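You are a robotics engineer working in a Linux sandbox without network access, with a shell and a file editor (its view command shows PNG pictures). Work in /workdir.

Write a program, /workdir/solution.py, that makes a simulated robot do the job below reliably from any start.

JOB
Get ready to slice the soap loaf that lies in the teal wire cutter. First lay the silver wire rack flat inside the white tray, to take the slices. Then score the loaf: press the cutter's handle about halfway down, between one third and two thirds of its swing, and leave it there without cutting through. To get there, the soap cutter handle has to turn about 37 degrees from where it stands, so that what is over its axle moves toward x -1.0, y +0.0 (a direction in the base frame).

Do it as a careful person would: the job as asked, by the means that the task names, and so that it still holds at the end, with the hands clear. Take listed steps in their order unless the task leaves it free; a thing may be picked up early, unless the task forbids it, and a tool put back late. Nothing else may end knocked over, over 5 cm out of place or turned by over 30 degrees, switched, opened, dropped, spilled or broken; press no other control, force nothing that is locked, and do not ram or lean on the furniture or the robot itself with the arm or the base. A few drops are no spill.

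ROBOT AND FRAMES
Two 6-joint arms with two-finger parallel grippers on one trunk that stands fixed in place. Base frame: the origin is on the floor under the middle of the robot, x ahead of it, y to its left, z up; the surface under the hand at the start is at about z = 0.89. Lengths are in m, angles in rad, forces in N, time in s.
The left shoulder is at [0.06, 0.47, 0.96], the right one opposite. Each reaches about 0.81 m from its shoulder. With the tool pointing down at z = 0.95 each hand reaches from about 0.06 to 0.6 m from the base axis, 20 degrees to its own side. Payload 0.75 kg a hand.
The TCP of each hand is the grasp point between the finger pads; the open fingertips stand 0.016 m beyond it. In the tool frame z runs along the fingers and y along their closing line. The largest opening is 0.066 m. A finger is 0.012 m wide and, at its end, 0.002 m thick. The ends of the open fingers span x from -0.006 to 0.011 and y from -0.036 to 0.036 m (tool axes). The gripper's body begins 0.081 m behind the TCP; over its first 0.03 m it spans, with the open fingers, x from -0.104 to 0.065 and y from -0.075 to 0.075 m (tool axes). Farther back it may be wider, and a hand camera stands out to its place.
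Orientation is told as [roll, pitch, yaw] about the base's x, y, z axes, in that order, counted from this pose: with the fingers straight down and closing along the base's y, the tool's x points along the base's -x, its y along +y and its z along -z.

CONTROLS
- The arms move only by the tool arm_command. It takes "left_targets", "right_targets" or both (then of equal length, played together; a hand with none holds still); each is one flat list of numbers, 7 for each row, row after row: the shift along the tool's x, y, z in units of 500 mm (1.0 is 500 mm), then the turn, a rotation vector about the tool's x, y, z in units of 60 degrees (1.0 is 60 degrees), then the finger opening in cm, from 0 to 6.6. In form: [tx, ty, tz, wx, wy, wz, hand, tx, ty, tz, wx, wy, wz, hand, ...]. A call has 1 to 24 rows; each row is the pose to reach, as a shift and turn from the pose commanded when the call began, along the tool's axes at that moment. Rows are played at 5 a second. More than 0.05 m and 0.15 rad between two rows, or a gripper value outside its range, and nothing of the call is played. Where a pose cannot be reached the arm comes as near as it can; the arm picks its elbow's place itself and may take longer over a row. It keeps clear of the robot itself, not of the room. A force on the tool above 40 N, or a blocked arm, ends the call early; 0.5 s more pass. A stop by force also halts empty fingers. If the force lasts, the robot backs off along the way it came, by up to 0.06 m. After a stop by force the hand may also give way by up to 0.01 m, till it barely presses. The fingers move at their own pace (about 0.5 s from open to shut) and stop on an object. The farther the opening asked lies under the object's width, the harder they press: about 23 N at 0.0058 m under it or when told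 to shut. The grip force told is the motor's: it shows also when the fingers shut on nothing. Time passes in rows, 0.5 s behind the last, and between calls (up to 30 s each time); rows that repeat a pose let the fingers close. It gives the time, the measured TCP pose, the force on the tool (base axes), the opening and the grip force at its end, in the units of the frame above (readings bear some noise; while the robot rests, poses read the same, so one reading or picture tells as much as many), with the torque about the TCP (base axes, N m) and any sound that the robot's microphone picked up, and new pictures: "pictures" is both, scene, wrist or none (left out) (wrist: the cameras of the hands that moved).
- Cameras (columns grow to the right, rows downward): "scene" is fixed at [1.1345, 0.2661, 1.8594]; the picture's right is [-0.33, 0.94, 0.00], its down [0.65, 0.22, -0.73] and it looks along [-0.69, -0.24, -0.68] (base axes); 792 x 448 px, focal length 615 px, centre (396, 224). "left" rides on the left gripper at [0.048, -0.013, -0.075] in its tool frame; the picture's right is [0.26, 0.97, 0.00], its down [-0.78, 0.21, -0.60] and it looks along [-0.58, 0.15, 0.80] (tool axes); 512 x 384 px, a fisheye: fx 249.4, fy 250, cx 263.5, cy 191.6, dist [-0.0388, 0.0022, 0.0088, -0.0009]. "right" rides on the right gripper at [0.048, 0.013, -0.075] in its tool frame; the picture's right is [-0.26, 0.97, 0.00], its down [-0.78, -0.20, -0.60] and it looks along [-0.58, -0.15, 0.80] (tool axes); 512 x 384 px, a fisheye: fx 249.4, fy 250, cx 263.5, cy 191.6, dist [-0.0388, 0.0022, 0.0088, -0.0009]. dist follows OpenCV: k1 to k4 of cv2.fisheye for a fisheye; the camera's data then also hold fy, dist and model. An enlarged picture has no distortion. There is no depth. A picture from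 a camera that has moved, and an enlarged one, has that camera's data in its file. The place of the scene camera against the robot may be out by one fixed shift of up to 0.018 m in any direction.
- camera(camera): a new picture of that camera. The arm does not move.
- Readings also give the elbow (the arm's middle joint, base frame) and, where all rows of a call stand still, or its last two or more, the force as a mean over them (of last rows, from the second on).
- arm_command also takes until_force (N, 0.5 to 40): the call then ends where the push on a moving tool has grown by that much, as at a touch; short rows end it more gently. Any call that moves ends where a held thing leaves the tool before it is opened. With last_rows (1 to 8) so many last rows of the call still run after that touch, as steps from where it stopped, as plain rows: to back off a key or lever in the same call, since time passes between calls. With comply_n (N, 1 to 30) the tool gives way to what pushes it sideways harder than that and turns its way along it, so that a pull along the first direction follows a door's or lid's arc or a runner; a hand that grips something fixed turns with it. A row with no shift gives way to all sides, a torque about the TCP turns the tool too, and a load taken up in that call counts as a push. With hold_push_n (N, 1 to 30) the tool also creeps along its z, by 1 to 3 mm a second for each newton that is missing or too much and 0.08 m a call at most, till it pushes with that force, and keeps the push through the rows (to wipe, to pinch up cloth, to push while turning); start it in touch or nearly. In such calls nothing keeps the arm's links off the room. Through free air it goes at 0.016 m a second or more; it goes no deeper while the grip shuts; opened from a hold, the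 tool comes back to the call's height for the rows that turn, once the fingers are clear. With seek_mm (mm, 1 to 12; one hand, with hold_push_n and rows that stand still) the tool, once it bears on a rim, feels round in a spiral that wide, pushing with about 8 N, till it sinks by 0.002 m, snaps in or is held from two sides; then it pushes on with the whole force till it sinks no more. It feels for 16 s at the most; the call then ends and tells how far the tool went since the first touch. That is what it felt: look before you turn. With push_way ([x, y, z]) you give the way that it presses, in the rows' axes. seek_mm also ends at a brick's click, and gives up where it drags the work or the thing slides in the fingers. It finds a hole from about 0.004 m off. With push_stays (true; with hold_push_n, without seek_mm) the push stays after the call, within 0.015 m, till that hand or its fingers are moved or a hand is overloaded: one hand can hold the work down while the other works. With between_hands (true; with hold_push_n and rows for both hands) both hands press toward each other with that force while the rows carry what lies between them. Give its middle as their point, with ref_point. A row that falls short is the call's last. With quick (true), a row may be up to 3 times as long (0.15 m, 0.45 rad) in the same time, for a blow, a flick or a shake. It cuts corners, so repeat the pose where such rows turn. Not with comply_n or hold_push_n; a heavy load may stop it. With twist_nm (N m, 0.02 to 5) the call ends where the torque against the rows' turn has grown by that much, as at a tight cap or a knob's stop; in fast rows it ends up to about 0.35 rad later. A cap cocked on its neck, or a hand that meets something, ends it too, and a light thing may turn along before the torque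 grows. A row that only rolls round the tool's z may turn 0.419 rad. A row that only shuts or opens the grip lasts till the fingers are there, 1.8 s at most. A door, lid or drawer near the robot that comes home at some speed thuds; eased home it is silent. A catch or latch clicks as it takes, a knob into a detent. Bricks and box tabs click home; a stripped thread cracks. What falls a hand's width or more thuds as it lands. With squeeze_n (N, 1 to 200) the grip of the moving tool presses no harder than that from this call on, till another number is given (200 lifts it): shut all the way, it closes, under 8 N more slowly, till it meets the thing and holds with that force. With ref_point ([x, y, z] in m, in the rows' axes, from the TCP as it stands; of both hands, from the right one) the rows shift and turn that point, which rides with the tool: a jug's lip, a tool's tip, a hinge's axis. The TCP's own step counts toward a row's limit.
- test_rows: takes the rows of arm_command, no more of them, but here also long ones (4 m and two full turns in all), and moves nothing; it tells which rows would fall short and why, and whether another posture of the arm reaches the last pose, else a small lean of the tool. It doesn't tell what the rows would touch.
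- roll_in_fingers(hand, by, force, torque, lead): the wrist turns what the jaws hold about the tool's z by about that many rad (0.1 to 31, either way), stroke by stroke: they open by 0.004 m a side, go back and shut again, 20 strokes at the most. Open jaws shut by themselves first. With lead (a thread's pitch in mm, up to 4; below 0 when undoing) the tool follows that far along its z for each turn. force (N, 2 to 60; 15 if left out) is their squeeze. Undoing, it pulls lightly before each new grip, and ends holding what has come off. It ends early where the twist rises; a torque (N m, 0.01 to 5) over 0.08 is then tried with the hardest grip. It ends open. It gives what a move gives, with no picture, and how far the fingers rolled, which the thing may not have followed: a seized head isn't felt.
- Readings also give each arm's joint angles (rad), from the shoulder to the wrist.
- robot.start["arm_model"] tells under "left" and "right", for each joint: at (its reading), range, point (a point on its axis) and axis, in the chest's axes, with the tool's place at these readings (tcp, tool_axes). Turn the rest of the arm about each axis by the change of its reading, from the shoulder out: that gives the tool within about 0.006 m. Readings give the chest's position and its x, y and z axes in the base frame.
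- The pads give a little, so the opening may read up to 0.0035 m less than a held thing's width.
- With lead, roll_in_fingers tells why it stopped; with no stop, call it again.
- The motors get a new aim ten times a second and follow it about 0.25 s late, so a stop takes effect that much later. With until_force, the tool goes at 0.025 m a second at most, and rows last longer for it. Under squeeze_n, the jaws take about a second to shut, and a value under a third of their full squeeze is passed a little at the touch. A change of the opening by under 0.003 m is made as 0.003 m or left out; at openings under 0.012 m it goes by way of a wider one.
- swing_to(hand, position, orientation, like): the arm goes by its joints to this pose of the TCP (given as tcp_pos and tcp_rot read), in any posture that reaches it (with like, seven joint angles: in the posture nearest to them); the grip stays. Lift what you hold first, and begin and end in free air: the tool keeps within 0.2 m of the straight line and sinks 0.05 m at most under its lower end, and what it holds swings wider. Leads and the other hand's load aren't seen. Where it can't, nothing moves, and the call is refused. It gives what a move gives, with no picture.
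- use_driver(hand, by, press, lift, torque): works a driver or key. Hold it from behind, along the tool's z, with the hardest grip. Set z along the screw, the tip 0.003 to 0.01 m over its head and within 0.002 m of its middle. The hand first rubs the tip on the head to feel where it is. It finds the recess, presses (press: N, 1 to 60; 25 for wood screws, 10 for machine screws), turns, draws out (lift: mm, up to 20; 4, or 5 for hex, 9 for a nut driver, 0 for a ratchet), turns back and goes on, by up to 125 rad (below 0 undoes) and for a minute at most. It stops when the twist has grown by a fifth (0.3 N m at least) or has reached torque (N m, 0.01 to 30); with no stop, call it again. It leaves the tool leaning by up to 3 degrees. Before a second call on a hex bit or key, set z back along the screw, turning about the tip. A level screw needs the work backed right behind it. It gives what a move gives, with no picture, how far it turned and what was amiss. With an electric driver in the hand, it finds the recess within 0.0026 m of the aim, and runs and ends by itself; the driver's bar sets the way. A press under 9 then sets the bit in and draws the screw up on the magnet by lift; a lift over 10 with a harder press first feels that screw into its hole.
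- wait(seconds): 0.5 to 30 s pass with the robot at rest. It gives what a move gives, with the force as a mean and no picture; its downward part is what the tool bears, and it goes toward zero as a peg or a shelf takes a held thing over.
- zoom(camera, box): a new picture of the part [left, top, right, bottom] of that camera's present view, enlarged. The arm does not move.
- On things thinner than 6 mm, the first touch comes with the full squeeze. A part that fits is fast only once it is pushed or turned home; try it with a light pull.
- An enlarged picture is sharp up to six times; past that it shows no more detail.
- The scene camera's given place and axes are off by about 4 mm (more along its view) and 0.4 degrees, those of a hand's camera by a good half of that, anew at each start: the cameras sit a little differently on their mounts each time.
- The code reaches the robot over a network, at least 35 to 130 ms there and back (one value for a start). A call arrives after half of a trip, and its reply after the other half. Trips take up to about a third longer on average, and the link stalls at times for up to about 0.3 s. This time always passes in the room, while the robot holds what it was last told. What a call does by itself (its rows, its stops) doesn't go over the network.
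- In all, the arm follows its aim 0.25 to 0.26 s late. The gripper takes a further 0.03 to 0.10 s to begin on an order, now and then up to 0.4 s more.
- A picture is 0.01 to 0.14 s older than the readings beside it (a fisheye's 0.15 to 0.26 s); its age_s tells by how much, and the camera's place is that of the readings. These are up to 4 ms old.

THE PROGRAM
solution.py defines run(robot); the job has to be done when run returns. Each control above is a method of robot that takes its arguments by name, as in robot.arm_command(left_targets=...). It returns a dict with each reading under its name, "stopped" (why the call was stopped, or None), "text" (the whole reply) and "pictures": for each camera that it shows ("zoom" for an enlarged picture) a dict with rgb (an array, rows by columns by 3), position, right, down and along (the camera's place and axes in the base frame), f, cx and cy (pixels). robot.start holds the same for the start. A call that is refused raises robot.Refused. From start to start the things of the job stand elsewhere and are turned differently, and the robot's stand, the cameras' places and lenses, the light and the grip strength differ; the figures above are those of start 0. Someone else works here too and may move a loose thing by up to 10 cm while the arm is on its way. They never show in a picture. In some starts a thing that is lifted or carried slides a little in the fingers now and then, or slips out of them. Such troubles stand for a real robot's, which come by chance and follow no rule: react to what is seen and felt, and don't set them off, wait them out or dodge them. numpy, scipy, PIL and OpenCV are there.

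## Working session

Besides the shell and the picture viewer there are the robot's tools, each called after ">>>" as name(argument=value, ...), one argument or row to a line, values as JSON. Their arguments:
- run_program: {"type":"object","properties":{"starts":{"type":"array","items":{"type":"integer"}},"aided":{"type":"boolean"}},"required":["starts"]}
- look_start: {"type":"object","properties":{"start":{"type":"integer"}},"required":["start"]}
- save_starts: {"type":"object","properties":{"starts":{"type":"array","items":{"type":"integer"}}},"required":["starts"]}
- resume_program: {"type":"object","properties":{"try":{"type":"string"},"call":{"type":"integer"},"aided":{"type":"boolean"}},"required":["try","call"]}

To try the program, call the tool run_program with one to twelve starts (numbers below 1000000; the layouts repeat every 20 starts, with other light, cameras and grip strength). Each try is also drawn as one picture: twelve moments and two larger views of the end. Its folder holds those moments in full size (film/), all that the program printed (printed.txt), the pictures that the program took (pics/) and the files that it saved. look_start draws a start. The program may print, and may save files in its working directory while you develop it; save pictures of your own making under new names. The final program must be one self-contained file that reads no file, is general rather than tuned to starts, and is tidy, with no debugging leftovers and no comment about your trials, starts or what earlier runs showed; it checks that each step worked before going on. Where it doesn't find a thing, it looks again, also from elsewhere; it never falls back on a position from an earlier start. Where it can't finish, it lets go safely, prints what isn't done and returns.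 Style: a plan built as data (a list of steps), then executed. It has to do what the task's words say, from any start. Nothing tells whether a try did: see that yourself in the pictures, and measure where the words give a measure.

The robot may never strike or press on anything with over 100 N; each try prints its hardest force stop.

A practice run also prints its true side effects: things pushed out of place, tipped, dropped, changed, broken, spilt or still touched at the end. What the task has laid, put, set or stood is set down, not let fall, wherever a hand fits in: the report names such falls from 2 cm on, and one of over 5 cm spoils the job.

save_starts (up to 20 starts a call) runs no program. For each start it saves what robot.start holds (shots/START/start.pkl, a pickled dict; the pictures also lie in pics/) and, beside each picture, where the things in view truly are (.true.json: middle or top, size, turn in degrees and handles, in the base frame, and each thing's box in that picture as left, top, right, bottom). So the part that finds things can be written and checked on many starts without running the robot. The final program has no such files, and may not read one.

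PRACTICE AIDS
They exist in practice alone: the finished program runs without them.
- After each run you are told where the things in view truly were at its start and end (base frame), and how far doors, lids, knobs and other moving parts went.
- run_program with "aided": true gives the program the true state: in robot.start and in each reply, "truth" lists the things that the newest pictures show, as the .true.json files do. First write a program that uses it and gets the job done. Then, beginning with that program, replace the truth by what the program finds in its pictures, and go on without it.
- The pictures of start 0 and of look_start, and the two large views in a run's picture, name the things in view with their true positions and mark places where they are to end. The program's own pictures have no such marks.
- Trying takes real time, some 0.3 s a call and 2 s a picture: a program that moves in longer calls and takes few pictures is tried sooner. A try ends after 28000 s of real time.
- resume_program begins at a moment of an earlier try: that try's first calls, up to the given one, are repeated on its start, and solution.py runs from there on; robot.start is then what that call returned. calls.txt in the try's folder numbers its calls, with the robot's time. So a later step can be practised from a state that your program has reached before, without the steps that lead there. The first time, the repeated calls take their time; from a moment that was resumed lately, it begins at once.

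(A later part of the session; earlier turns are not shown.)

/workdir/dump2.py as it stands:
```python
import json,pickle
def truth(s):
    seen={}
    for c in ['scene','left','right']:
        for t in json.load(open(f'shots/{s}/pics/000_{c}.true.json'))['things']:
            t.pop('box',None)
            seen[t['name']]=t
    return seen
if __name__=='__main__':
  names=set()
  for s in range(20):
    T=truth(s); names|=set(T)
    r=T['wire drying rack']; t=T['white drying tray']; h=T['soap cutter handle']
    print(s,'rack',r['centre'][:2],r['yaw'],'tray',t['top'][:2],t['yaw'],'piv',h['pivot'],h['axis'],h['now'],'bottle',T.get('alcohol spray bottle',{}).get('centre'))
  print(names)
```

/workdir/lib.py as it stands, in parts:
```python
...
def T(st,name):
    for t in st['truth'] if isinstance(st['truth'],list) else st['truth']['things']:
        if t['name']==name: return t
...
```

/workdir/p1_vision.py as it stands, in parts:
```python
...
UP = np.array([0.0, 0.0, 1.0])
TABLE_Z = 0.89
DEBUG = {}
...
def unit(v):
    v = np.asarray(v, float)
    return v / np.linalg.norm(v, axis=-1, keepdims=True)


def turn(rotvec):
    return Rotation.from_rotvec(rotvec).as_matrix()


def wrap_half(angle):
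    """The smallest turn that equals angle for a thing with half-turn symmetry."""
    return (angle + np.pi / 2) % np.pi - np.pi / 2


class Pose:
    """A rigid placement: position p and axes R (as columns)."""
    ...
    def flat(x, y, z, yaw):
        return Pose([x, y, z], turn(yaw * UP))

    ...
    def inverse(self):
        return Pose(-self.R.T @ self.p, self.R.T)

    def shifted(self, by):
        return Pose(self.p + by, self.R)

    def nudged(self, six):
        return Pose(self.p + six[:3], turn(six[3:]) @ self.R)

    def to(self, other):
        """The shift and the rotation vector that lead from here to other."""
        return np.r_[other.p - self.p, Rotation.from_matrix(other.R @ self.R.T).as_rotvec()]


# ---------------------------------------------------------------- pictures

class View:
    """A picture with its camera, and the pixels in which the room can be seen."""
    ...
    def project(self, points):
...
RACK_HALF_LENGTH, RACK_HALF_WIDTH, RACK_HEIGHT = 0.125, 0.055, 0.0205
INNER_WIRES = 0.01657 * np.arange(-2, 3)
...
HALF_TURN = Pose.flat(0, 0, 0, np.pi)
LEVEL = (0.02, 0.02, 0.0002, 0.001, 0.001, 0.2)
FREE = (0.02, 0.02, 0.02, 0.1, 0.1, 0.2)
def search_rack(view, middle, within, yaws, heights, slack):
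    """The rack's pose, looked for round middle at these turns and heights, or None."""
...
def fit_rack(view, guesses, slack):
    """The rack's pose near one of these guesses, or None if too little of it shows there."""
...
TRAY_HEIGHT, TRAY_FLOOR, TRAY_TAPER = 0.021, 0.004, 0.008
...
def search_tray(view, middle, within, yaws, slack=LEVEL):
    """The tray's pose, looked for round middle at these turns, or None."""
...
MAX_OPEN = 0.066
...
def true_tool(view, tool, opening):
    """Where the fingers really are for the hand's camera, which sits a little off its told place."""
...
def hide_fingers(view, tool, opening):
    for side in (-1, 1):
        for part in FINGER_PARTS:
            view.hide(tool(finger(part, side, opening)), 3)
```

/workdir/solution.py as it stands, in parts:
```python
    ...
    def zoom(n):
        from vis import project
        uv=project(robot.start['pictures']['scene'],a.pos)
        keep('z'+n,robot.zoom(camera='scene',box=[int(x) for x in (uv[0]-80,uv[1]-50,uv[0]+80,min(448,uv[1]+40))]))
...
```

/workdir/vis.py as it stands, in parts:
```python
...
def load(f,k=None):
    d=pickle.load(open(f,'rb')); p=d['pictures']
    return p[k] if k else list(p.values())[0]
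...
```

```bash
cd /workdir; cat > p2_arm.py <<'E'


class Trouble(Exception):
    """A step did not work out."""


HAND_DOWN = np.diag([-1.0, 1.0, -1.0])
SHOULDERS = {"left": np.array([0.06, 0.47, 0.96]), "right": np.array([0.06, -0.47, 0.96])}
UPPER_ARM, FOREARM, HAND = 0.306, 0.300, 0.2
BODY_CORNERS = np.array([[x, y, -0.081] for x, y in [(-0.104, 0.025), (-0.104, -0.025), (0.065, 0.03), (0.065, -0.03),
                                                     (-0.035, 0.075), (-0.035, -0.075), (0.035, 0.075), (0.035, -0.075)]])


class Arm:
    """One arm with its commanded pose (aim), its readings and its camera."""

    def __init__(self, robot, hand):
        self.robot, self.hand, self.reading = robot, hand, robot.start
        self.shoulder = SHOULDERS[hand]
        self.aim = self.home = self.pose
        self.grip = min(MAX_OPEN, self.width)
        view = View(robot.start["pictures"][hand])
        self.tool_for_camera = view.pose.inverse() @ true_tool(view, self.pose, self.width)

    @property
    def pose(self):
        angles = self.reading[self.hand + "_tcp_rot"]
        return Pose(self.reading[self.hand + "_tcp_pos"], Rotation.from_euler("xyz", angles).as_matrix() @ HAND_DOWN)

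    @property
    def width(self):
        return self.reading[self.hand + "_grip_width"]

    def stretch(self, pose):
        return np.linalg.norm(pose.p - HAND * pose.R[:, 2] - self.shoulder)

    def wrist_angles(self, pose):
        """Forearm roll, wrist bend and hand roll at this pose, elbow up."""
        wrist = pose.p - HAND * pose.R[:, 2] - self.shoulder
        d = np.linalg.norm(wrist)
        side = unit(np.cross(UP, wrist))
        droop = np.arccos(min(1, (FOREARM ** 2 + d ** 2 - UPPER_ARM ** 2) / (2 * FOREARM * d)))
        forearm = turn(droop * side) @ wrist / d
        _, y, z = pose.R.T
        hinge = np.cross(forearm, z)
        return (np.arctan2(z @ side, z @ np.cross(side, forearm)), np.arccos(np.clip(forearm @ z, -1, 1)),
                np.arctan2(np.cross(hinge, y) @ z, hinge @ y))

    def reaches(self, pose, limit=0.6):
        if not 0.15 < self.stretch(pose) < limit:
            return False
        roll, bend, twist = self.wrist_angles(pose)
        return abs(roll) < 2.6 and 0.2 < bend < 2.15 and abs(twist) < 2.85

    def drawn_in(self, pose, limit=0.59):
        """This pose, brought toward the shoulder as far as the arm needs to reach it."""
        inward = unit((self.shoulder - pose.p) * [1, 1, 0])
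        for distance in np.arange(0, 0.15, 0.002):
            if self.reaches(pose.shifted(distance * inward), limit):
                return pose.shifted(distance * inward)
        return pose

    def play(self, poses, grip=None, **options):
        """Run through these poses. Gives the reason of a stop, or None."""
        self.grip = self.grip if grip is None else float(np.clip(grip, 0, MAX_OPEN))
        for first in range(0, len(poses), 24):
            part, rows = poses[first:first + 24], []
            for pose in part:
                step = self.aim.to(pose)
                rows += [*self.aim.R.T @ step[:3] / 0.5, *self.aim.R.T @ step[3:] / (np.pi / 3), round(100 * self.grip, 3)]
            self.reading = self.robot.arm_command(**{self.hand + "_targets": [float(v) for v in rows]}, **options)
            self.aim, stopped = part[-1], self.reading["stopped"]
            off = self.aim.to(self.pose)
            note(f"  t={self.reading['time_s']} aim {self.aim.p.round(3)} off {(off[:3] * 1000).round()} {np.degrees(off[3:]).round()} d={self.stretch(self.aim):.3f} F={self.reading[self.hand + '_contact_force']} w={self.width}", stopped or "", *[l for l in self.reading["text"].split("\n") if ":" not in l or "short" in l or "sound" in l])
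            if not stopped and (np.linalg.norm(off[:3]) > 0.05 or np.linalg.norm(off[3:]) > 0.25):
                stopped = "the arm fell short"
            if stopped:
                self.aim = self.pose
                return stopped
        return None

    def route(self, goals, step, hold=0):
        """Rows that lead from the aim straight through these goals."""
        poses, at = [], self.aim
        for goal in goals:
            way = at.to(goal)
            n = int(np.ceil(max(np.linalg.norm(way[:3]) / step, np.linalg.norm(way[3:]) / min(0.13, 5 * step), 1)))
            poses += [at.nudged(way * k / n) for k in range(1, n + 1)]
            at = goal
        return poses + [at] * hold

    def go(self, *goals, grip=None, step=0.03, hold=0):
        """Move through these goals; a stop on the way is trouble."""
        stopped = self.play([self.drawn_in(p, 0.604) for p in self.route(goals, step, hold)], grip)
        if stopped:
            raise Trouble(f"the {self.hand} arm was stopped: {stopped}")

    def shift(self, by, **options):
        self.go(self.aim.shifted(by), **options)

    def set_grip(self, opening):
        self.play([self.aim] * 4, opening)

    def look(self):
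        """A picture from the hand, and the tool's pose as that picture has it."""
        view = View(self.robot.camera(camera=self.hand)["pictures"][self.hand])
        tool = view.pose @ self.tool_for_camera
        hide_fingers(view, tool, self.width)
        return view, tool
E
cat > p3_rack.py <<'E'


# ---------------------------------------------------------------- taking the rack

RACK_Z = TABLE_Z + RACK_HEIGHT
TRAY_Z = TABLE_Z + TRAY_HEIGHT
ANY_TURN = np.radians(np.arange(0, 180, 2))
CARRY_LIFT = 0.038


def turns_near(yaw, degrees):
    return yaw + np.radians(np.arange(-degrees, degrees + 1, 2))


class Pinch:
    """A hold on a long side of the rack: one finger outside the frame, the other in a gap between two wires."""

    def __init__(self, side, gap, along, lean):
        self.side, self.gap, self.along = side, gap, along
        wires = [RACK_HALF_WIDTH, *INNER_WIRES[::-1]]
        self.entry = (wires[gap] + wires[gap + 1]) / 2 + 0.001
        self.span = (RACK_HALF_WIDTH - wires[gap]) * np.cos(lean) + 0.003
        self.opening = (RACK_HALF_WIDTH - self.entry) * np.cos(lean) + 0.008

    def axes(self, rack, pitch, lean, flip):
        """The tool's axes when it leans along the wires by pitch, and over the frame by lean."""
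        inward = np.array([0, -self.side, 0])
        z = np.cos(pitch) * (np.sin(lean) * inward - np.cos(lean) * UP) + np.sin(pitch) * np.array([1, 0, 0])
        y = flip * (np.cos(lean) * inward + np.sin(lean) * UP)
        return rack.R @ np.column_stack([np.cross(y, z), y, z])

    def touch(self, rack, R):
        """The tool with these axes when its inner fingertip is just entering the gap."""
        inner = np.sign(-self.side * rack.R[:, 1] @ R[:, 1])
        tip = R @ [0.004, inner * self.opening / 2, 0.016]
        return Pose(rack([self.along, self.side * self.entry, 0]) - tip, R)

    def depth(self, rack, R):
        """How far the tool goes in from there, till the lower fingertip is just over the table."""
        x, y, z = rack.R[:, 2] @ R
        inner = np.sign(-self.side * rack.R[:, 1] @ R[:, 1])
        lower = max(0, inner * y * (self.opening + 0.002)) + 0.005 * abs(x)
        return min(0.016, (RACK_HEIGHT - 0.001 - lower) / -z)

    def seat(self, rack, R, back=0.0):
        return self.touch(rack, R).shifted((self.depth(rack, R) - back) * R[:, 2])


def plan_pinch(arm, rack, goal, gap=1):
    """The most upright pinch that the arm reaches at the rack and at its goal, with the tool's axes; or None."""
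    options = []
    for side in (-1, 1):
        for along in (-0.015, 0, 0.015):
            for lean in np.radians(np.arange(4, 54, 3)):
                pinch = Pinch(side, gap, along, lean)
                for pitch in np.radians(np.arange(-42, 43, 3)):
                    cost = pitch ** 2 + 4 * (lean - 0.1) ** 2 + 8 * abs(along)
                    options += [(cost, pinch, pitch, lean, flip) for flip in (-1, 1)]
    swing = turn(wrap_half(goal.yaw - rack.yaw) * UP)
    best, least = None, np.inf
    for cost, pinch, pitch, lean, flip in sorted(options, key=lambda o: o[0]):
        if cost > least:
            break
        seat = pinch.seat(rack, pinch.axes(rack, pitch, lean, flip))
        placed = Pose(goal.p + swing @ (seat.p - rack.p), swing @ seat.R)
        if not (arm.reaches(seat, 0.586) and arm.reaches(seat.shifted(-0.03 * seat.R[:, 2]), 0.594)
                and arm.reaches(placed.shifted(CARRY_LIFT * UP))):
            continue
        clearance = rack.inverse()(seat(BODY_CORNERS))[:, 2].min()
        cost += 10 * max(0, 0.03 - clearance) + 0.02 * abs(arm.wrist_angles(seat)[2])
        if clearance > 0.005 and cost < least:
            best, least = (pinch, seat.R), cost
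            DEBUG["plan"] = (pinch.side, pinch.along, round(np.degrees(pitch)), round(np.degrees(lean)), flip, round(clearance, 3))
    return best


class Job:
    """What the robot knows of the things, and the steps that it can take."""

    def __init__(self, robot):
        self.robot = robot
        self.left, self.right = Arm(robot, "left"), Arm(robot, "right")
        self.overview = View(robot.start["pictures"]["scene"])
        self.scene_offset = np.zeros(3)  # from the scene camera's frame to the right arm's
        self.rack = self.tray = self.pinch = self.held = None

    def scene(self):
        self.overview = View(self.robot.camera(camera="scene")["pictures"]["scene"])
        return self.overview

    def close_up(self, middle, radius):
        """An enlarged scene picture of the level disc round middle."""
        ring = middle + radius * np.array([[np.cos(a), np.sin(a), 0] for a in np.arange(0, 6.28, 0.4)])
        pixels, size = self.overview.project(ring), self.overview.rgb.shape[1::-1]
        low = np.clip(pixels.min(0), 0, np.subtract(size, 60))
        high = np.clip(pixels.max(0), low + 60, size)
        return View(self.robot.zoom(camera="scene", box=[int(v) for v in (*low, *high)])["pictures"]["zoom"])

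    def survey(self):
        view = self.scene()
        rack = search_rack(view, np.array([0.55, -0.25, RACK_Z]), 0.36, ANY_TURN, [0], LEVEL)
        tray = search_tray(view, np.array([0.45, -0.25, TRAY_Z]), 0.36, ANY_TURN)
        if rack is None or tray is None:
            raise Trouble("rack or tray not found")
        self.rack = rack.shifted(self.scene_offset)
        self.tray = search_tray(self.close_up(tray.p, 0.24), tray.p, 0.03, turns_near(tray.yaw, 4)) or tray
        note("survey", show(self.rack), show(self.tray), DEBUG)

    def rack_goal(self):
        return Pose.flat(*(self.tray.p + self.scene_offset)[:2], RACK_Z + TRAY_FLOOR, self.tray.yaw)

    def see_rack(self, wide=False):
        """Find the rack with the right hand's camera. Gives the tool's pose in that picture."""
        view, tool = self.right.look()
        rack = None if wide else fit_rack(view, [self.rack.shifted(self.rack.R @ [0, y, z])
                                                 for y in 0.005 * np.arange(-4, 5) for z in (-0.006, 0, 0.006)], FREE)
        heights = 0.009 * np.arange(-3, 4)
        rack = (rack or search_rack(view, self.rack.p, 0.05, turns_near(self.rack.yaw, 10), heights, FREE)
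                or search_rack(view, self.rack.p, 0.16, ANY_TURN, heights[1::2], FREE))
        if rack is None:
            raise Trouble("the hand's camera does not see the rack")
        self.rack = rack @ HALF_TURN if rack.R[:, 0] @ self.rack.R[:, 0] < 0 else rack
        note("rack", show(self.rack), DEBUG["rack"])
        return tool

    def reach_over_rack(self):
        arm = self.right
        for k in range(4):
            plan = plan_pinch(arm, self.rack, self.rack_goal())
            if plan is None:
                raise Trouble("the rack is out of reach")
            note("plan", DEBUG["plan"])
            self.pinch, R = plan
            over = arm.drawn_in(self.pinch.seat(self.rack, R, 0.04).shifted((0.04 if k else 0.07) * UP))
            if k > 1 and np.abs(arm.aim.to(over) / ([0.02] * 3 + [0.15] * 3)).max() < 1:
                break
            if k == 0:
                high = Pose([*self.rack_goal().p[:2], max(arm.aim.p[2], over.p[2])], arm.aim.R)
                arm.go(high, over, grip=MAX_OPEN, hold=3)
            else:
                arm.go(over, hold=3)
            self.see_rack(wide=k == 0)
        self.axes = R

    def enter_rack(self):
        arm, pinch = self.right, self.pinch
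        arm.go(pinch.touch(self.rack, self.axes).shifted(-0.025 * self.axes[:, 2]), grip=pinch.opening, step=0.015, hold=3)

        def miss(height):
            """From the tool to its place at this height over the touch, in the base frame and in the tool's."""
            tool = self.see_rack()
            way = pinch.touch(self.rack, tool.R).p - height * tool.R[:, 2] - tool.p
            note("   miss", (1000 * tool.R.T @ way).round(1), "lean", np.degrees(np.arcsin(tool.R.T @ self.rack.R[:, 2])).round())
            return way, tool.R.T @ way

        way, _ = miss(0.014)
        arm.shift(way, step=0.008, hold=3)
        for _ in range(6):
            way, (x, y, z) = miss(0.007)
            if abs(x) < 0.008 and abs(y) < 0.002 and abs(z) < 0.006:
                break
            arm.shift(way, step=0.006, hold=3)
        else:
            raise Trouble("the fingers do not line up with the wires")
        depth = pinch.depth(self.rack, self.axes)
        way = way + (0.007 + depth) * self.axes[:, 2]
        for _ in range(3):
            arm.shift(way, step=0.006, hold=3)
            way, (x, y, z) = miss(-depth)
            if z < 0.0025:
                return
            way = self.axes @ [0, y / 2, z]
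        if z > depth - 0.003:
            raise Trouble("the fingers do not get between the wires")

    def pinch_rack(self):
        arm = self.right
        arm.set_grip(0)
        tool = self.see_rack()
        note("pinched", arm.width, self.pinch.span, show(tool.inverse() @ self.rack))
        if abs(arm.width - self.pinch.span + 0.002) > 0.007:
            raise Trouble("the fingers have not caught the wires")
        self.held = tool.inverse() @ self.rack
        expected = Pose.flat(*(self.rack.p - self.scene_offset)[:2], RACK_Z, self.rack.yaw)
        seen = search_rack(self.close_up(expected.p, 0.18), expected.p, 0.05, turns_near(expected.yaw, 8), [0], LEVEL)
        if seen:
            self.scene_offset = (self.rack.p - seen.p) * [1, 1, 0]
        tray = search_tray(self.close_up(self.tray.p, 0.3), self.tray.p, 0.13, ANY_TURN)
        note("offset", self.scene_offset.round(4), seen and show(seen), tray and show(tray), DEBUG)
        self.tray = tray or self.tray

    def follow_held(self):
        """Look how the rack sits in the fingers now."""
        self.rack = self.right.pose @ self.held
        tool = self.see_rack()
        held = tool.inverse() @ self.rack
        slid = self.held.to(held)
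        note("   slid", (slid[:3] * 1000).round(1), np.degrees(slid[3:]).round(1), self.right.width)
        self.held = held

    def carry_rack(self):
        arm, start, goal = self.right, self.rack, self.rack_goal()
        swing = wrap_half(goal.yaw - start.yaw)
        height = start.p[2] + CARRY_LIFT

        def at(share, z):
            way = goal.p - start.p
            p = start.p + way * [share, min(1, 2.5 * share), 0]
            return Pose([*p[:2], z], turn(swing * share * UP) @ start.R) @ self.held.inverse()

        arm.go(at(0.03, height), step=0.012, hold=3)
        self.follow_held()
        for shares in ([0.05], [0.2, 0.4], [0.6, 0.8, 1.0]):
            sag = np.clip(arm.aim.p[2] - arm.pose.p[2], -0.005, 0.015)
            arm.go(*[at(share, height + sag) for share in shares], step=0.02, hold=3)
            self.follow_held()
        self.down = at(1.0, goal.p[2])

    def lay_rack(self):
        arm = self.right
        arm.shift(self.down.p - arm.pose.p, step=0.01, hold=2)
        for _ in range(2):
            way = self.down.p - 0.004 * UP - arm.pose.p
            arm.shift(way * [0, 0, 1], step=0.005, hold=3)
            self.follow_held()
        arm.set_grip(self.pinch.opening)
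        self.held = None
        arm.shift(-0.05 * arm.aim.R[:, 2], step=0.012, hold=3)
        self.see_rack()
        arm.go(arm.aim.shifted((arm.home.p[2] - arm.aim.p[2]) * UP), arm.home, grip=MAX_OPEN)
        view = self.close_up(self.tray.p, 0.24)
        tray = search_tray(view, self.tray.p, 0.1, ANY_TURN)
        rack = search_rack(view, self.tray.p + 0.003 * UP, 0.1, ANY_TURN, [0], LEVEL)
        note("end", tray and show(tray), rack and show(rack), DEBUG)
E
cat > p9_dev.py <<'E'


np.set_printoptions(suppress=True, linewidth=200, legacy="1.25")
LOG = open("log.txt", "w")
def note(*a):
    print(*a, file=LOG, flush=True)
def show(p):
    return f"[{p.p[0]:.4f} {p.p[1]:.4f} {p.p[2]:.4f} rpy {np.degrees(Rotation.from_matrix(p.R).as_euler('ZYX')[::-1]).round(1)}]"
E
cat > p8_run.py <<'E'


def run(robot):
    job = Job(robot)
    try:
        for step in (job.survey, job.reach_over_rack, job.enter_rack, job.pinch_rack, job.carry_rack, job.lay_rack):
            note("==", step.__name__)
            step()
    except Trouble as trouble:
        print(step.__name__, trouble)
E
cat > build.sh <<'E'
cd /workdir; cat p1_vision.py p2_arm.py p3_rack.py p8_run.py p9_dev.py > solution.py
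E
sh build.sh; cat > t6.py <<'E'
from solution import *
import pickle,time
from dump2 import truth
class Rb: pass
for s in range(20):
    rb=Rb(); rb.start=pickle.load(open(f'shots/{s}/start.pkl','rb')); a=Arm(rb,'right'); T=truth(s); r=T['wire drying rack']; tr=T['white drying tray']
    t=time.time(); p=plan_pinch(a,Pose.flat(*r['centre'][:2],RACK_Z,np.radians(r['yaw'])),Pose.flat(*tr['top'][:2],RACK_Z,np.radians(tr['yaw'])))
    print(s,p and DEBUG['plan'],round(time.time()-t,1),end=' | ')
E
python3 t6.py
```

```text
0 (-1, 0, 0, 7, -1, 0.07) 0.0 | 1 (-1, 0, -9, 16, 1, 0.052) 0.0 | 2 (-1, 0, 0, 10, -1, 0.067) 0.0 | 3 (1, 0, 9, 10, -1, 0.061) 0.0 | 4 (1, 0, 3, 7, -1, 0.069) 0.0 | 5 (-1, 0, 3, 31, -1, 0.033) 0.1 | 6 (-1, 0, 12, 10, 1, 0.059) 0.0 | 7 (1, 0, 0, 7, -1, 0.07) 0.0 | 8 (-1, 0, -12, 10, -1, 0.059) 0.0 | 9 (-1, 0, 0, 7, -1, 0.07) 0.0 | 10 (-1, 0, 0, 7, -1, 0.07) 0.0 | 11 (1, 0.015, -33, 10, 1, 0.029) 0.1 | 12 (1, 0, -9, 7, 1, 0.065) 0.0 | 13 (-1, 0, 15, 7, 1, 0.058) 0.0 | 14 (-1, 0, 0, 7, -1, 0.07) 0.0 | 15 (-1, 0, 9, 13, -1, 0.056) 0.0 | 16 (-1, 0, -12, 7, -1, 0.062) 0.0 | 17 (-1, 0, -15, 10, 1, 0.046) 0.0 | 18 (-1, 0, -27, 7, -1, 0.04) 0.0 | 19 (-1, 0, 0, 7, -1, 0.07) 0.0 | 
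```

>>> run_program(
  starts=[0,5],
  aided=true,
)

```text
start 0: the program ran to its end; ended at 57 s after 30 calls; force stops 1, the hardest at 48 N; side effects: wire rack is still touched; tray is still touched; picture: runs/006_start0/film.png
truly, at the start (base frame, m): wire drying rack middle [0.649, -0.273, 0.901], turned -99.0 degrees; white drying tray top [0.39, -0.25, 0.894], turned 90.0 degrees; soap cutter handle middle [0.636, 0.15, 1.049], turned to 74.0 degrees (shut 0.0, open 74.0); alcohol spray bottle trigger middle [0.38, -0.559, 1.07], turned to -0.0 degrees (shut 0.0, open 20.0); alcohol spray bottle middle [0.38, -0.59, 1.002], turned -90.0 degrees; soap loaf middle [0.442, 0.554, 0.939], turned -166.0 degrees; soap loaf middle [0.471, 0.461, 0.939], turned -166.0 degrees; drying tray middle [0.39, -0.25, 0.901], turned 90.0 degrees; scrap tub middle [0.4, 0.79, 0.93], turned 93.0 degrees; soap loaf middle [0.519, 0.153, 0.954], turned 90.0 degrees
truly, at the end (base frame, m): wire drying rack middle [0.407, -0.253, 0.905], turned -92.0 degrees; white drying tray top [0.393, -0.248, 0.894], turned 90.0 degrees; soap cutter handle middle [0.636, 0.15, 1.049], turned to 74.0 degrees (shut 0.0, open 74.0); drying tray middle [0.393, -0.248, 0.901], turned 90.0 degrees; soap loaf middle [0.442, 0.554, 0.939], turned -166.0 degrees; soap loaf middle [0.471, 0.461, 0.939], turned -166.0 degrees; alcohol spray bottle trigger middle [0.38, -0.559, 1.07], turned to -0.0 degrees (shut 0.0, open 20.0); alcohol spray bottle middle [0.38, -0.59, 1.002], turned -90.0 degrees; scrap tub middle [0.4, 0.79, 0.93], turned 93.0 degrees; wire soap cutter middle [0.474, 0.15, 0.922], turned 90.0 degrees; soap loaf middle [0.519, 0.153, 0.954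], turned 90.0 degrees
truly, parts that move: soap cutter handle turns from 0 (shut) to 74 (open) degrees: 74 at the start, 74 to 74 on the way, 74 at the end; alcohol spray bottle trigger turns from 0 (shut) to 20 (open) degrees: -0 at the start, -0 to -0 on the way, -0 at the end; first wire peg turns from 0 (shut) to 360 (open) degrees: 0 at the start, 0 to 0 on the way, 0 at the end; kitchen scale tare button slides from 0 (shut) to 2 (open) mm: -0 at the start, -0 to -0 on the way, -0 at the end
lay_rack the right arm was stopped: stopped in row 4 (right hand): the force on the tool passed its limit at 48 N (the readings are from after the stop); the commanded pose is now the measured one

start 5: the program ran to its end; ended at 45 s after 25 calls; force stops 0; side effects: wire rack is still touched; wire rack doesn't lie flat; picture: runs/006_start5/film.png
truly, at the start (base frame, m): wire drying rack middle [0.706, -0.147, 0.901], turned -53.0 degrees; white drying tray top [0.39, -0.2, 0.894], turned 90.0 degrees; soap cutter handle middle [0.636, 0.2, 1.049], turned to 74.0 degrees (shut 0.0, open 74.0); alcohol spray bottle trigger middle [0.38, -0.509, 1.07], turned to -0.0 degrees (shut 0.0, open 20.0); alcohol spray bottle middle [0.38, -0.54, 1.002], turned -90.0 degrees; soap loaf middle [0.471, 0.511, 0.939], turned -166.0 degrees; eleventh wire peg middle [0.559, 0.348, 1.138], turned to -0.0 degrees (shut 0.0, open 360.0); soap loaf middle [0.442, 0.604, 0.939], turned -166.0 degrees; tenth wire peg middle [0.559, 0.32, 1.138], turned to -0.0 degrees (shut 0.0, open 360.0); ninth wire peg middle [0.559, 0.291, 1.138], turned to 0.0 degrees (shut 0.0, open 360.0); eighth wire peg middle [0.559, 0.263, 1.138], turned to -0.0 degrees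 (shut 0.0, open 360.0); seventh wire peg middle [0.559, 0.234, 1.138], turned to -0.0 degrees (shut 0.0, open 360.0); sixth wire peg middle [0.559, 0.205, 1.138], turned to 0.0 degrees (shut 0.0, open 360.0); drying tray middle [0.39, -0.2, 0.901], turned 90.0 degrees; fifth wire peg middle [0.559, 0.177, 1.138], turned to 0.0 degrees (shut 0.0, open 360.0); soap loaf middle [0.519, 0.203, 0.954], turned 90.0 degrees
truly, at the end (base frame, m): wire drying rack middle [0.646, -0.185, 0.938], turned -52.0 degrees; white drying tray top [0.39, -0.2, 0.894], turned 90.0 degrees; soap cutter handle middle [0.636, 0.2, 1.049], turned to 74.0 degrees (shut 0.0, open 74.0); drying tray middle [0.39, -0.2, 0.901], turned 90.0 degrees; soap loaf middle [0.471, 0.511, 0.939], turned -166.0 degrees; eleventh wire peg middle [0.559, 0.348, 1.138], turned to -0.0 degrees (shut 0.0, open 360.0); soap loaf middle [0.442, 0.604, 0.939], turned -166.0 degrees; tenth wire peg middle [0.559, 0.32, 1.138], turned to -0.0 degrees (shut 0.0, open 360.0); first wire peg middle [0.559, 0.063, 1.138], turned to 0.0 degrees (shut 0.0, open 360.0); kitchen scale tare button middle [0.816, -0.425, 0.909], slid to -0.0 (shut 0.0, open 0.002); ninth wire peg middle [0.559, 0.291, 1.138], turned to 0.0 degrees (shut 0.0, open 360.0); kitchen scale middle [0.73, -0.48, 0.899], turned 90.0 degrees; second wire peg middle [0.559, 0.091, 1.138], turned to -0.0 degrees (shut 0.0, open 360.0); eighth wire peg middle [0.559, 0.263, 1.138], turned to -0.0 degrees (shut 0.0, open 360.0); third wire peg middle [0.559, 0.12, 1.138], turned to -0.0 degrees (shut 0.0, open 360.0); seventh wire peg middle [0.559, 0.234, 1.138], turned to -0.0 degrees (shut 0.0, open 360.0)
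truly, parts that move: soap cutter handle turns from 0 (shut) to 74 (open) degrees: 74 at the start, 74 to 74 on the way, 74 at the end; alcohol spray bottle trigger turns from 0 (shut) to 20 (open) degrees: -0 at the start, -0 to -0 on the way, -0 at the end; eleventh wire peg turns from 0 (shut) to 360 (open) degrees: -0 at the start, -0 to -0 on the way, -0 at the end; tenth wire peg turns from 0 (shut) to 360 (open) degrees: -0 at the start, -0 to -0 on the way, -0 at the end; ninth wire peg turns from 0 (shut) to 360 (open) degrees: 0 at the start, 0 to 0 on the way, 0 at the end; eighth wire peg turns from 0 (shut) to 360 (open) degrees: -0 at the start, -0 to -0 on the way, -0 at the end; seventh wire peg turns from 0 (shut) to 360 (open) degrees: -0 at the start, -0 to -0 on the way, -0 at the end; sixth wire peg turns from 0 (shut) to 360 (open) degrees: 0 at the start, 0 to 0 on the way, 0 at the end
carry_rack the hand's camera does not see the rack
```

```bash
cd /workdir; for d in $(ls -d runs/* | tail -2); do echo $d; cut -c1-210 $d/log.txt; done
```

```text
runs/006_start0
== survey
survey [0.6607 -0.2699 0.9104 rpy [  0.    0.  -98.7]] [0.4070 -0.2443 0.9110 rpy [ 0.  -0.  90.4]] {'tool': (0.99, [3.2, -0.4, 1.3]), 'rack': (107.9, 118, 17.9), 'tray': ([9.7, 5.0, 13.5, 14.9], 0.94)}
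== reach_over_rack
plan (-1, 0, -6, 7, -1, 0.067)
  t=9.1 aim [ 0.586 -0.273  1.02 ] off [-1.  0. -1.] [-1.  0.  0.] d=0.589 F=[-32.3, -10.9, -12.2] w=0.066 
rack [0.6574 -0.2674 0.9155 rpy [  2.9  -0.  -98. ]] (91.4, 97, 16.3)
plan (-1, 0, 0, 7, -1, 0.07)
  t=12.0 aim [ 0.592 -0.262  0.992] off [-1. -1. -1.] [-0.  1.  0.] d=0.588 F=[-24.8, -10.8, -7.1] w=0.066 
rack [0.6554 -0.2672 0.9152 rpy [  2.9   0.1 -97.5]] (86.9, 91, 15.3)
plan (-1, 0, 0, 7, -1, 0.07)
== enter_rack
  t=15.9 aim [ 0.605 -0.257  0.951] off [ 2. -1.  3.] [-0. -0. -0.] d=0.587 F=[6.4, 2.2, 7.0] w=0.0371 
rack [0.6544 -0.2665 0.9140 rpy [  2.9  -0.2 -97.6]] (68.2, 71, 11.4)
   miss [-3.9  4.1 13.7] lean [  0.  -7. -83.]
  t=19.5 aim [ 0.604 -0.252  0.937] off [ 1. -2. -2.] [-1.  0. -0.] d=0.583 F=[1.8, 0.8, 2.7] w=0.0371 
rack [0.6530 -0.2660 0.9138 rpy [  3.1  -0.1 -97.5]] (57.8, 61, 10.5)
   miss [-1.2 -0.2  1.4] lean [  0.  -6. -84.]
  t=23.4 aim [ 0.609 -0.252  0.914] off [ 1. -0.  3.] [-0. -0.  0.] d=0.581 F=[-1.0, 0.5, 3.8] w=0.0371 
rack [0.6515 -0.2672 0.9138 rpy [  2.8   0.2 -97.4]] (52.8, 55, 8.7)
   miss [2.9 1.6 4.8] lean [  0.  -7. -83.]
  t=26.8 aim [ 0.609 -0.252  0.909] off [ 1. -0.  1.] [-0. -0.  0.] d=0.579 F=[9.8, 4.6, 7.9] w=0.0371 
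rack [0.6524 -0.2684 0.9141 rpy [  2.7   0.3 -97.5]] (47.4, 49, 7.0)
   miss [ 4.1 -0.4 -1.6] lean [  1.  -7. -83.]
== pinch_rack
  t=30.6 aim [ 0.609 -0.252  0.909] off [-0. -0.  1.] [-0.  0.  0.] d=0.579 F=[-21.5, -9.3, -0.5] w=0.0207 
rack [0.6524 -0.2650 0.9126 rpy [  3.4   0.4 -97.2]] (41.4, 44, 5.7)
pinched 0.0207 0.024697058874879295 [0.0044 -0.0448 0.0037 rpy [173.7  -0.8   0. ]]
offset [-0.0087  0.0049  0.    ] [0.6611 -0.2699 0.9104 rpy [  0.    0.  -98.9]] [0.4067 -0.2474 0.9110 rpy [ 0.  -0.  90.6]] {'tool': (0.99, [3.2, -0.4, 1.3]), 'rack': (93.7, 118, 12.4), 'tray': ([2.9, 6.9, 8.
== carry_rack
  t=36.2 aim [ 0.601 -0.253  0.947] off [ -0.  -2. -21.] [-1.  2. -0.] d=0.584 F=[-12.0, -6.2, -8.8] w=0.0207 
rack [0.6443 -0.2683 0.9287 rpy [  1.8  -0.7 -97.6]] (39.6, 43, 5.8)
   slid [ 0.2  0.3 -1.3] [ 0.3 -0.2  0.5] 0.0207
  t=39.5 aim [ 0.596 -0.253  0.961] off [ -1.  -2. -25.] [-1.  3. -0.] d=0.585 F=[-9.2, -3.9, -9.0] w=0.0207 
rack [0.6394 -0.2670 0.9375 rpy [  1.1  -0.9 -97. ]] (38.7, 43, 5.8)
   slid [ 0.3 -0.1  0.2] [ 0.1 -0.3 -0.2] 0.0207
  t=43.5 aim [ 0.507 -0.235  0.961] off [  1.   0. -19.] [-1.  2. -0.] d=0.519 F=[22.8, 13.4, 0.7] w=0.0207 
rack [0.5526 -0.2452 0.9437 rpy [  1.5  -1.  -93.9]] (39.6, 43, 5.8)
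   slid [ 0.2 -0.3  0.2] [ 0.1 -0.2 -0.2] 0.0207
  t=48.3 aim [ 0.353 -0.238  0.961] off [  0.  -1. -10.] [-2.  1. -0.] d=0.404 F=[13.7, 11.3, 0.7] w=0.0207 
rack [0.3966 -0.2445 0.9573 rpy [  0.8   1.7 -88. ]] (34.2, 42, 5.9)
   slid [-1.   1.6 -3.8] [-1.4 -3.1 -1.1] 0.0207
== lay_rack
  t=52.1 aim [ 0.356 -0.237  0.915] off [1. 1. 3.] [-0. -0.  0.] d=0.385 F=[2.6, 1.7, 6.0] w=0.0207 
  t=54.0 aim [ 0.356 -0.237  0.898] off [ 3.  2. 14.] [ 0. -1. -0.] d=0.379 F=[1.4, 2.6, 27.0] w=0.0207 
rack [0.4032 -0.2486 0.9163 rpy [  2.4   1.6 -89.4]] (38.7, 39, 4.9)
   slid [ 7.1 -0.7  3.6] [-0.9  2.3  1. ] 0.0207
  t=57.1 aim [ 0.356 -0.237  0.888] off [ 5.  3. 25.] [ 1. -2.  0.] d=0.375 F=[0.2, 0.8, 2.1] w=0.0207 stopped in row 4 (right hand): the force on the tool passed its limit at 48 N (the readings are from after 
runs/006_start5
== survey
survey [0.7095 -0.1531 0.9105 rpy [ -0.  -0. -53.]] [0.3929 -0.2098 0.9110 rpy [ 0.  -0.  91.2]] {'tool': (0.93, [-3.3, -1.6, -1.7]), 'rack': (103.6, 118, 20.4), 'tray': ([9.3, 7.0, 13.9, 11.8], 0.98)}
== reach_over_rack
plan (-1, 0, 6, 31, -1, 0.031)
  t=9.3 aim [ 0.588 -0.193  1.049] off [-2.  1.  2.] [-1.  0. -0.] d=0.577 F=[-9.7, -5.7, -1.7] w=0.0659 
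  t=11.3 aim [ 0.644 -0.189  1.018] off [-0.  1. -4.] [-1.  0.  0.] d=0.590 F=[-28.6, -13.0, -8.6] w=0.0659 
rack [0.7065 -0.1484 0.9083 rpy [ -1.1   0.4 -54.8]] (90.5, 98, 14.2)
plan (-1, 0, 12, 31, -1, 0.027)
  t=14.4 aim [ 0.643 -0.174  0.987] off [ 1. -2.  1.] [-0. -0. -0.] d=0.586 F=[5.4, 1.9, 6.9] w=0.0659 
rack [0.7074 -0.1486 0.9090 rpy [ -0.8   0.2 -54.9]] (93.7, 100, 15.5)
plan (-1, 0, 9, 31, -1, 0.029)
== enter_rack
  t=18.5 aim [ 0.652 -0.175  0.936] off [1. 2. 2.] [-0. -0.  0.] d=0.578 F=[3.7, 3.4, 5.9] w=0.0329 
rack [0.7069 -0.1468 0.9092 rpy [ -1.   -0.  -54.7]] (74.1, 77, 12.7)
   miss [ 1.1  3.  13.5] lean [  8. -31. -58.]
  t=21.9 aim [ 0.658 -0.175  0.923] off [-0.  0.  2.] [-0. -0.  0.] d=0.579 F=[-4.6, -0.6, 3.7] w=0.0329 
rack [0.7067 -0.1459 0.9094 rpy [ -0.9  -0.2 -55.1]] (70.0, 73, 11.2)
   miss [-1.8 -2.3  7.2] lean [  8. -31. -58.]
  t=25.6 aim [ 0.662 -0.171  0.917] off [-1. -2. -1.] [-1.  0.  0.] d=0.584 F=[-27.4, -14.8, -3.2] w=0.0329 
rack [0.7072 -0.1455 0.9095 rpy [ -0.8  -0.  -54.7]] (66.8, 71, 10.9)
   miss [-1.  -3.5 -1.2] lean [  8. -30. -58.]
  t=28.9 aim [ 0.663 -0.169  0.92 ] off [ 1. -3. -2.] [-1.  0. -0.] d=0.586 F=[-28.3, -15.5, -3.3] w=0.0329 
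rack [0.7069 -0.1456 0.9096 rpy [ -0.9  -0.2 -55. ]] (66.6, 70, 11.3)
   miss [-1.8 -0.  -1.9] lean [  8. -31. -58.]
  t=32.4 aim [ 0.665 -0.166  0.915] off [ 1. -4. -2.] [-1.  0. -0.] d=0.588 F=[-28.5, -15.3, -3.0] w=0.0329 
rack [0.7075 -0.1453 0.9093 rpy [ -0.8   0.1 -54.6]] (63.5, 68, 10.8)
   miss [-0.6 -0.4 -0.1] lean [  8. -30. -58.]
== pinch_rack
  t=36.0 aim [ 0.665 -0.166  0.915] off [ 3. -3.  1.] [-0. -0. -0.] d=0.588 F=[-15.3, -9.3, 1.2] w=0.0192 
rack [0.7081 -0.1447 0.9112 rpy [ -2.8   0.2 -54.7]] (53.8, 59, 8.9)
pinched 0.0192 0.02173767719334817 [0.0009 -0.0370 0.0294 rpy [147.1  -9.7   0.1]]
offset [-0.0012  0.0082  0.    ] [0.7092 -0.1528 0.9105 rpy [ -0.  -0. -53.]] [0.3925 -0.2115 0.9110 rpy [-0.  -0.  90.6]] {'tool': (0.93, [-3.3, -1.6, -1.7]), 'rack': (93.5, 118, 19.7), 'tray': ([5.6, 8.5, 10.
== carry_rack
  t=41.6 aim [ 0.657 -0.17   0.956] off [  3.  -1. -15.] [-1.  1. -0.] d=0.590 F=[0.3, -0.4, -1.5] w=0.0148 
rack [0.6845 -0.1482 0.9324 rpy [  6.8  -2.1 -57.8]] (32.4, 56, 3.8)
   slid [-8.1 12.7 -5.4] [10.4  2.9  2.2] 0.0148
  t=45.0 aim [ 0.631 -0.191  0.979] off [  4.   3. -10.] [-1. -0.  1.] d=0.603 F=[10.3, 5.7, 3.5] w=0.0019 
```

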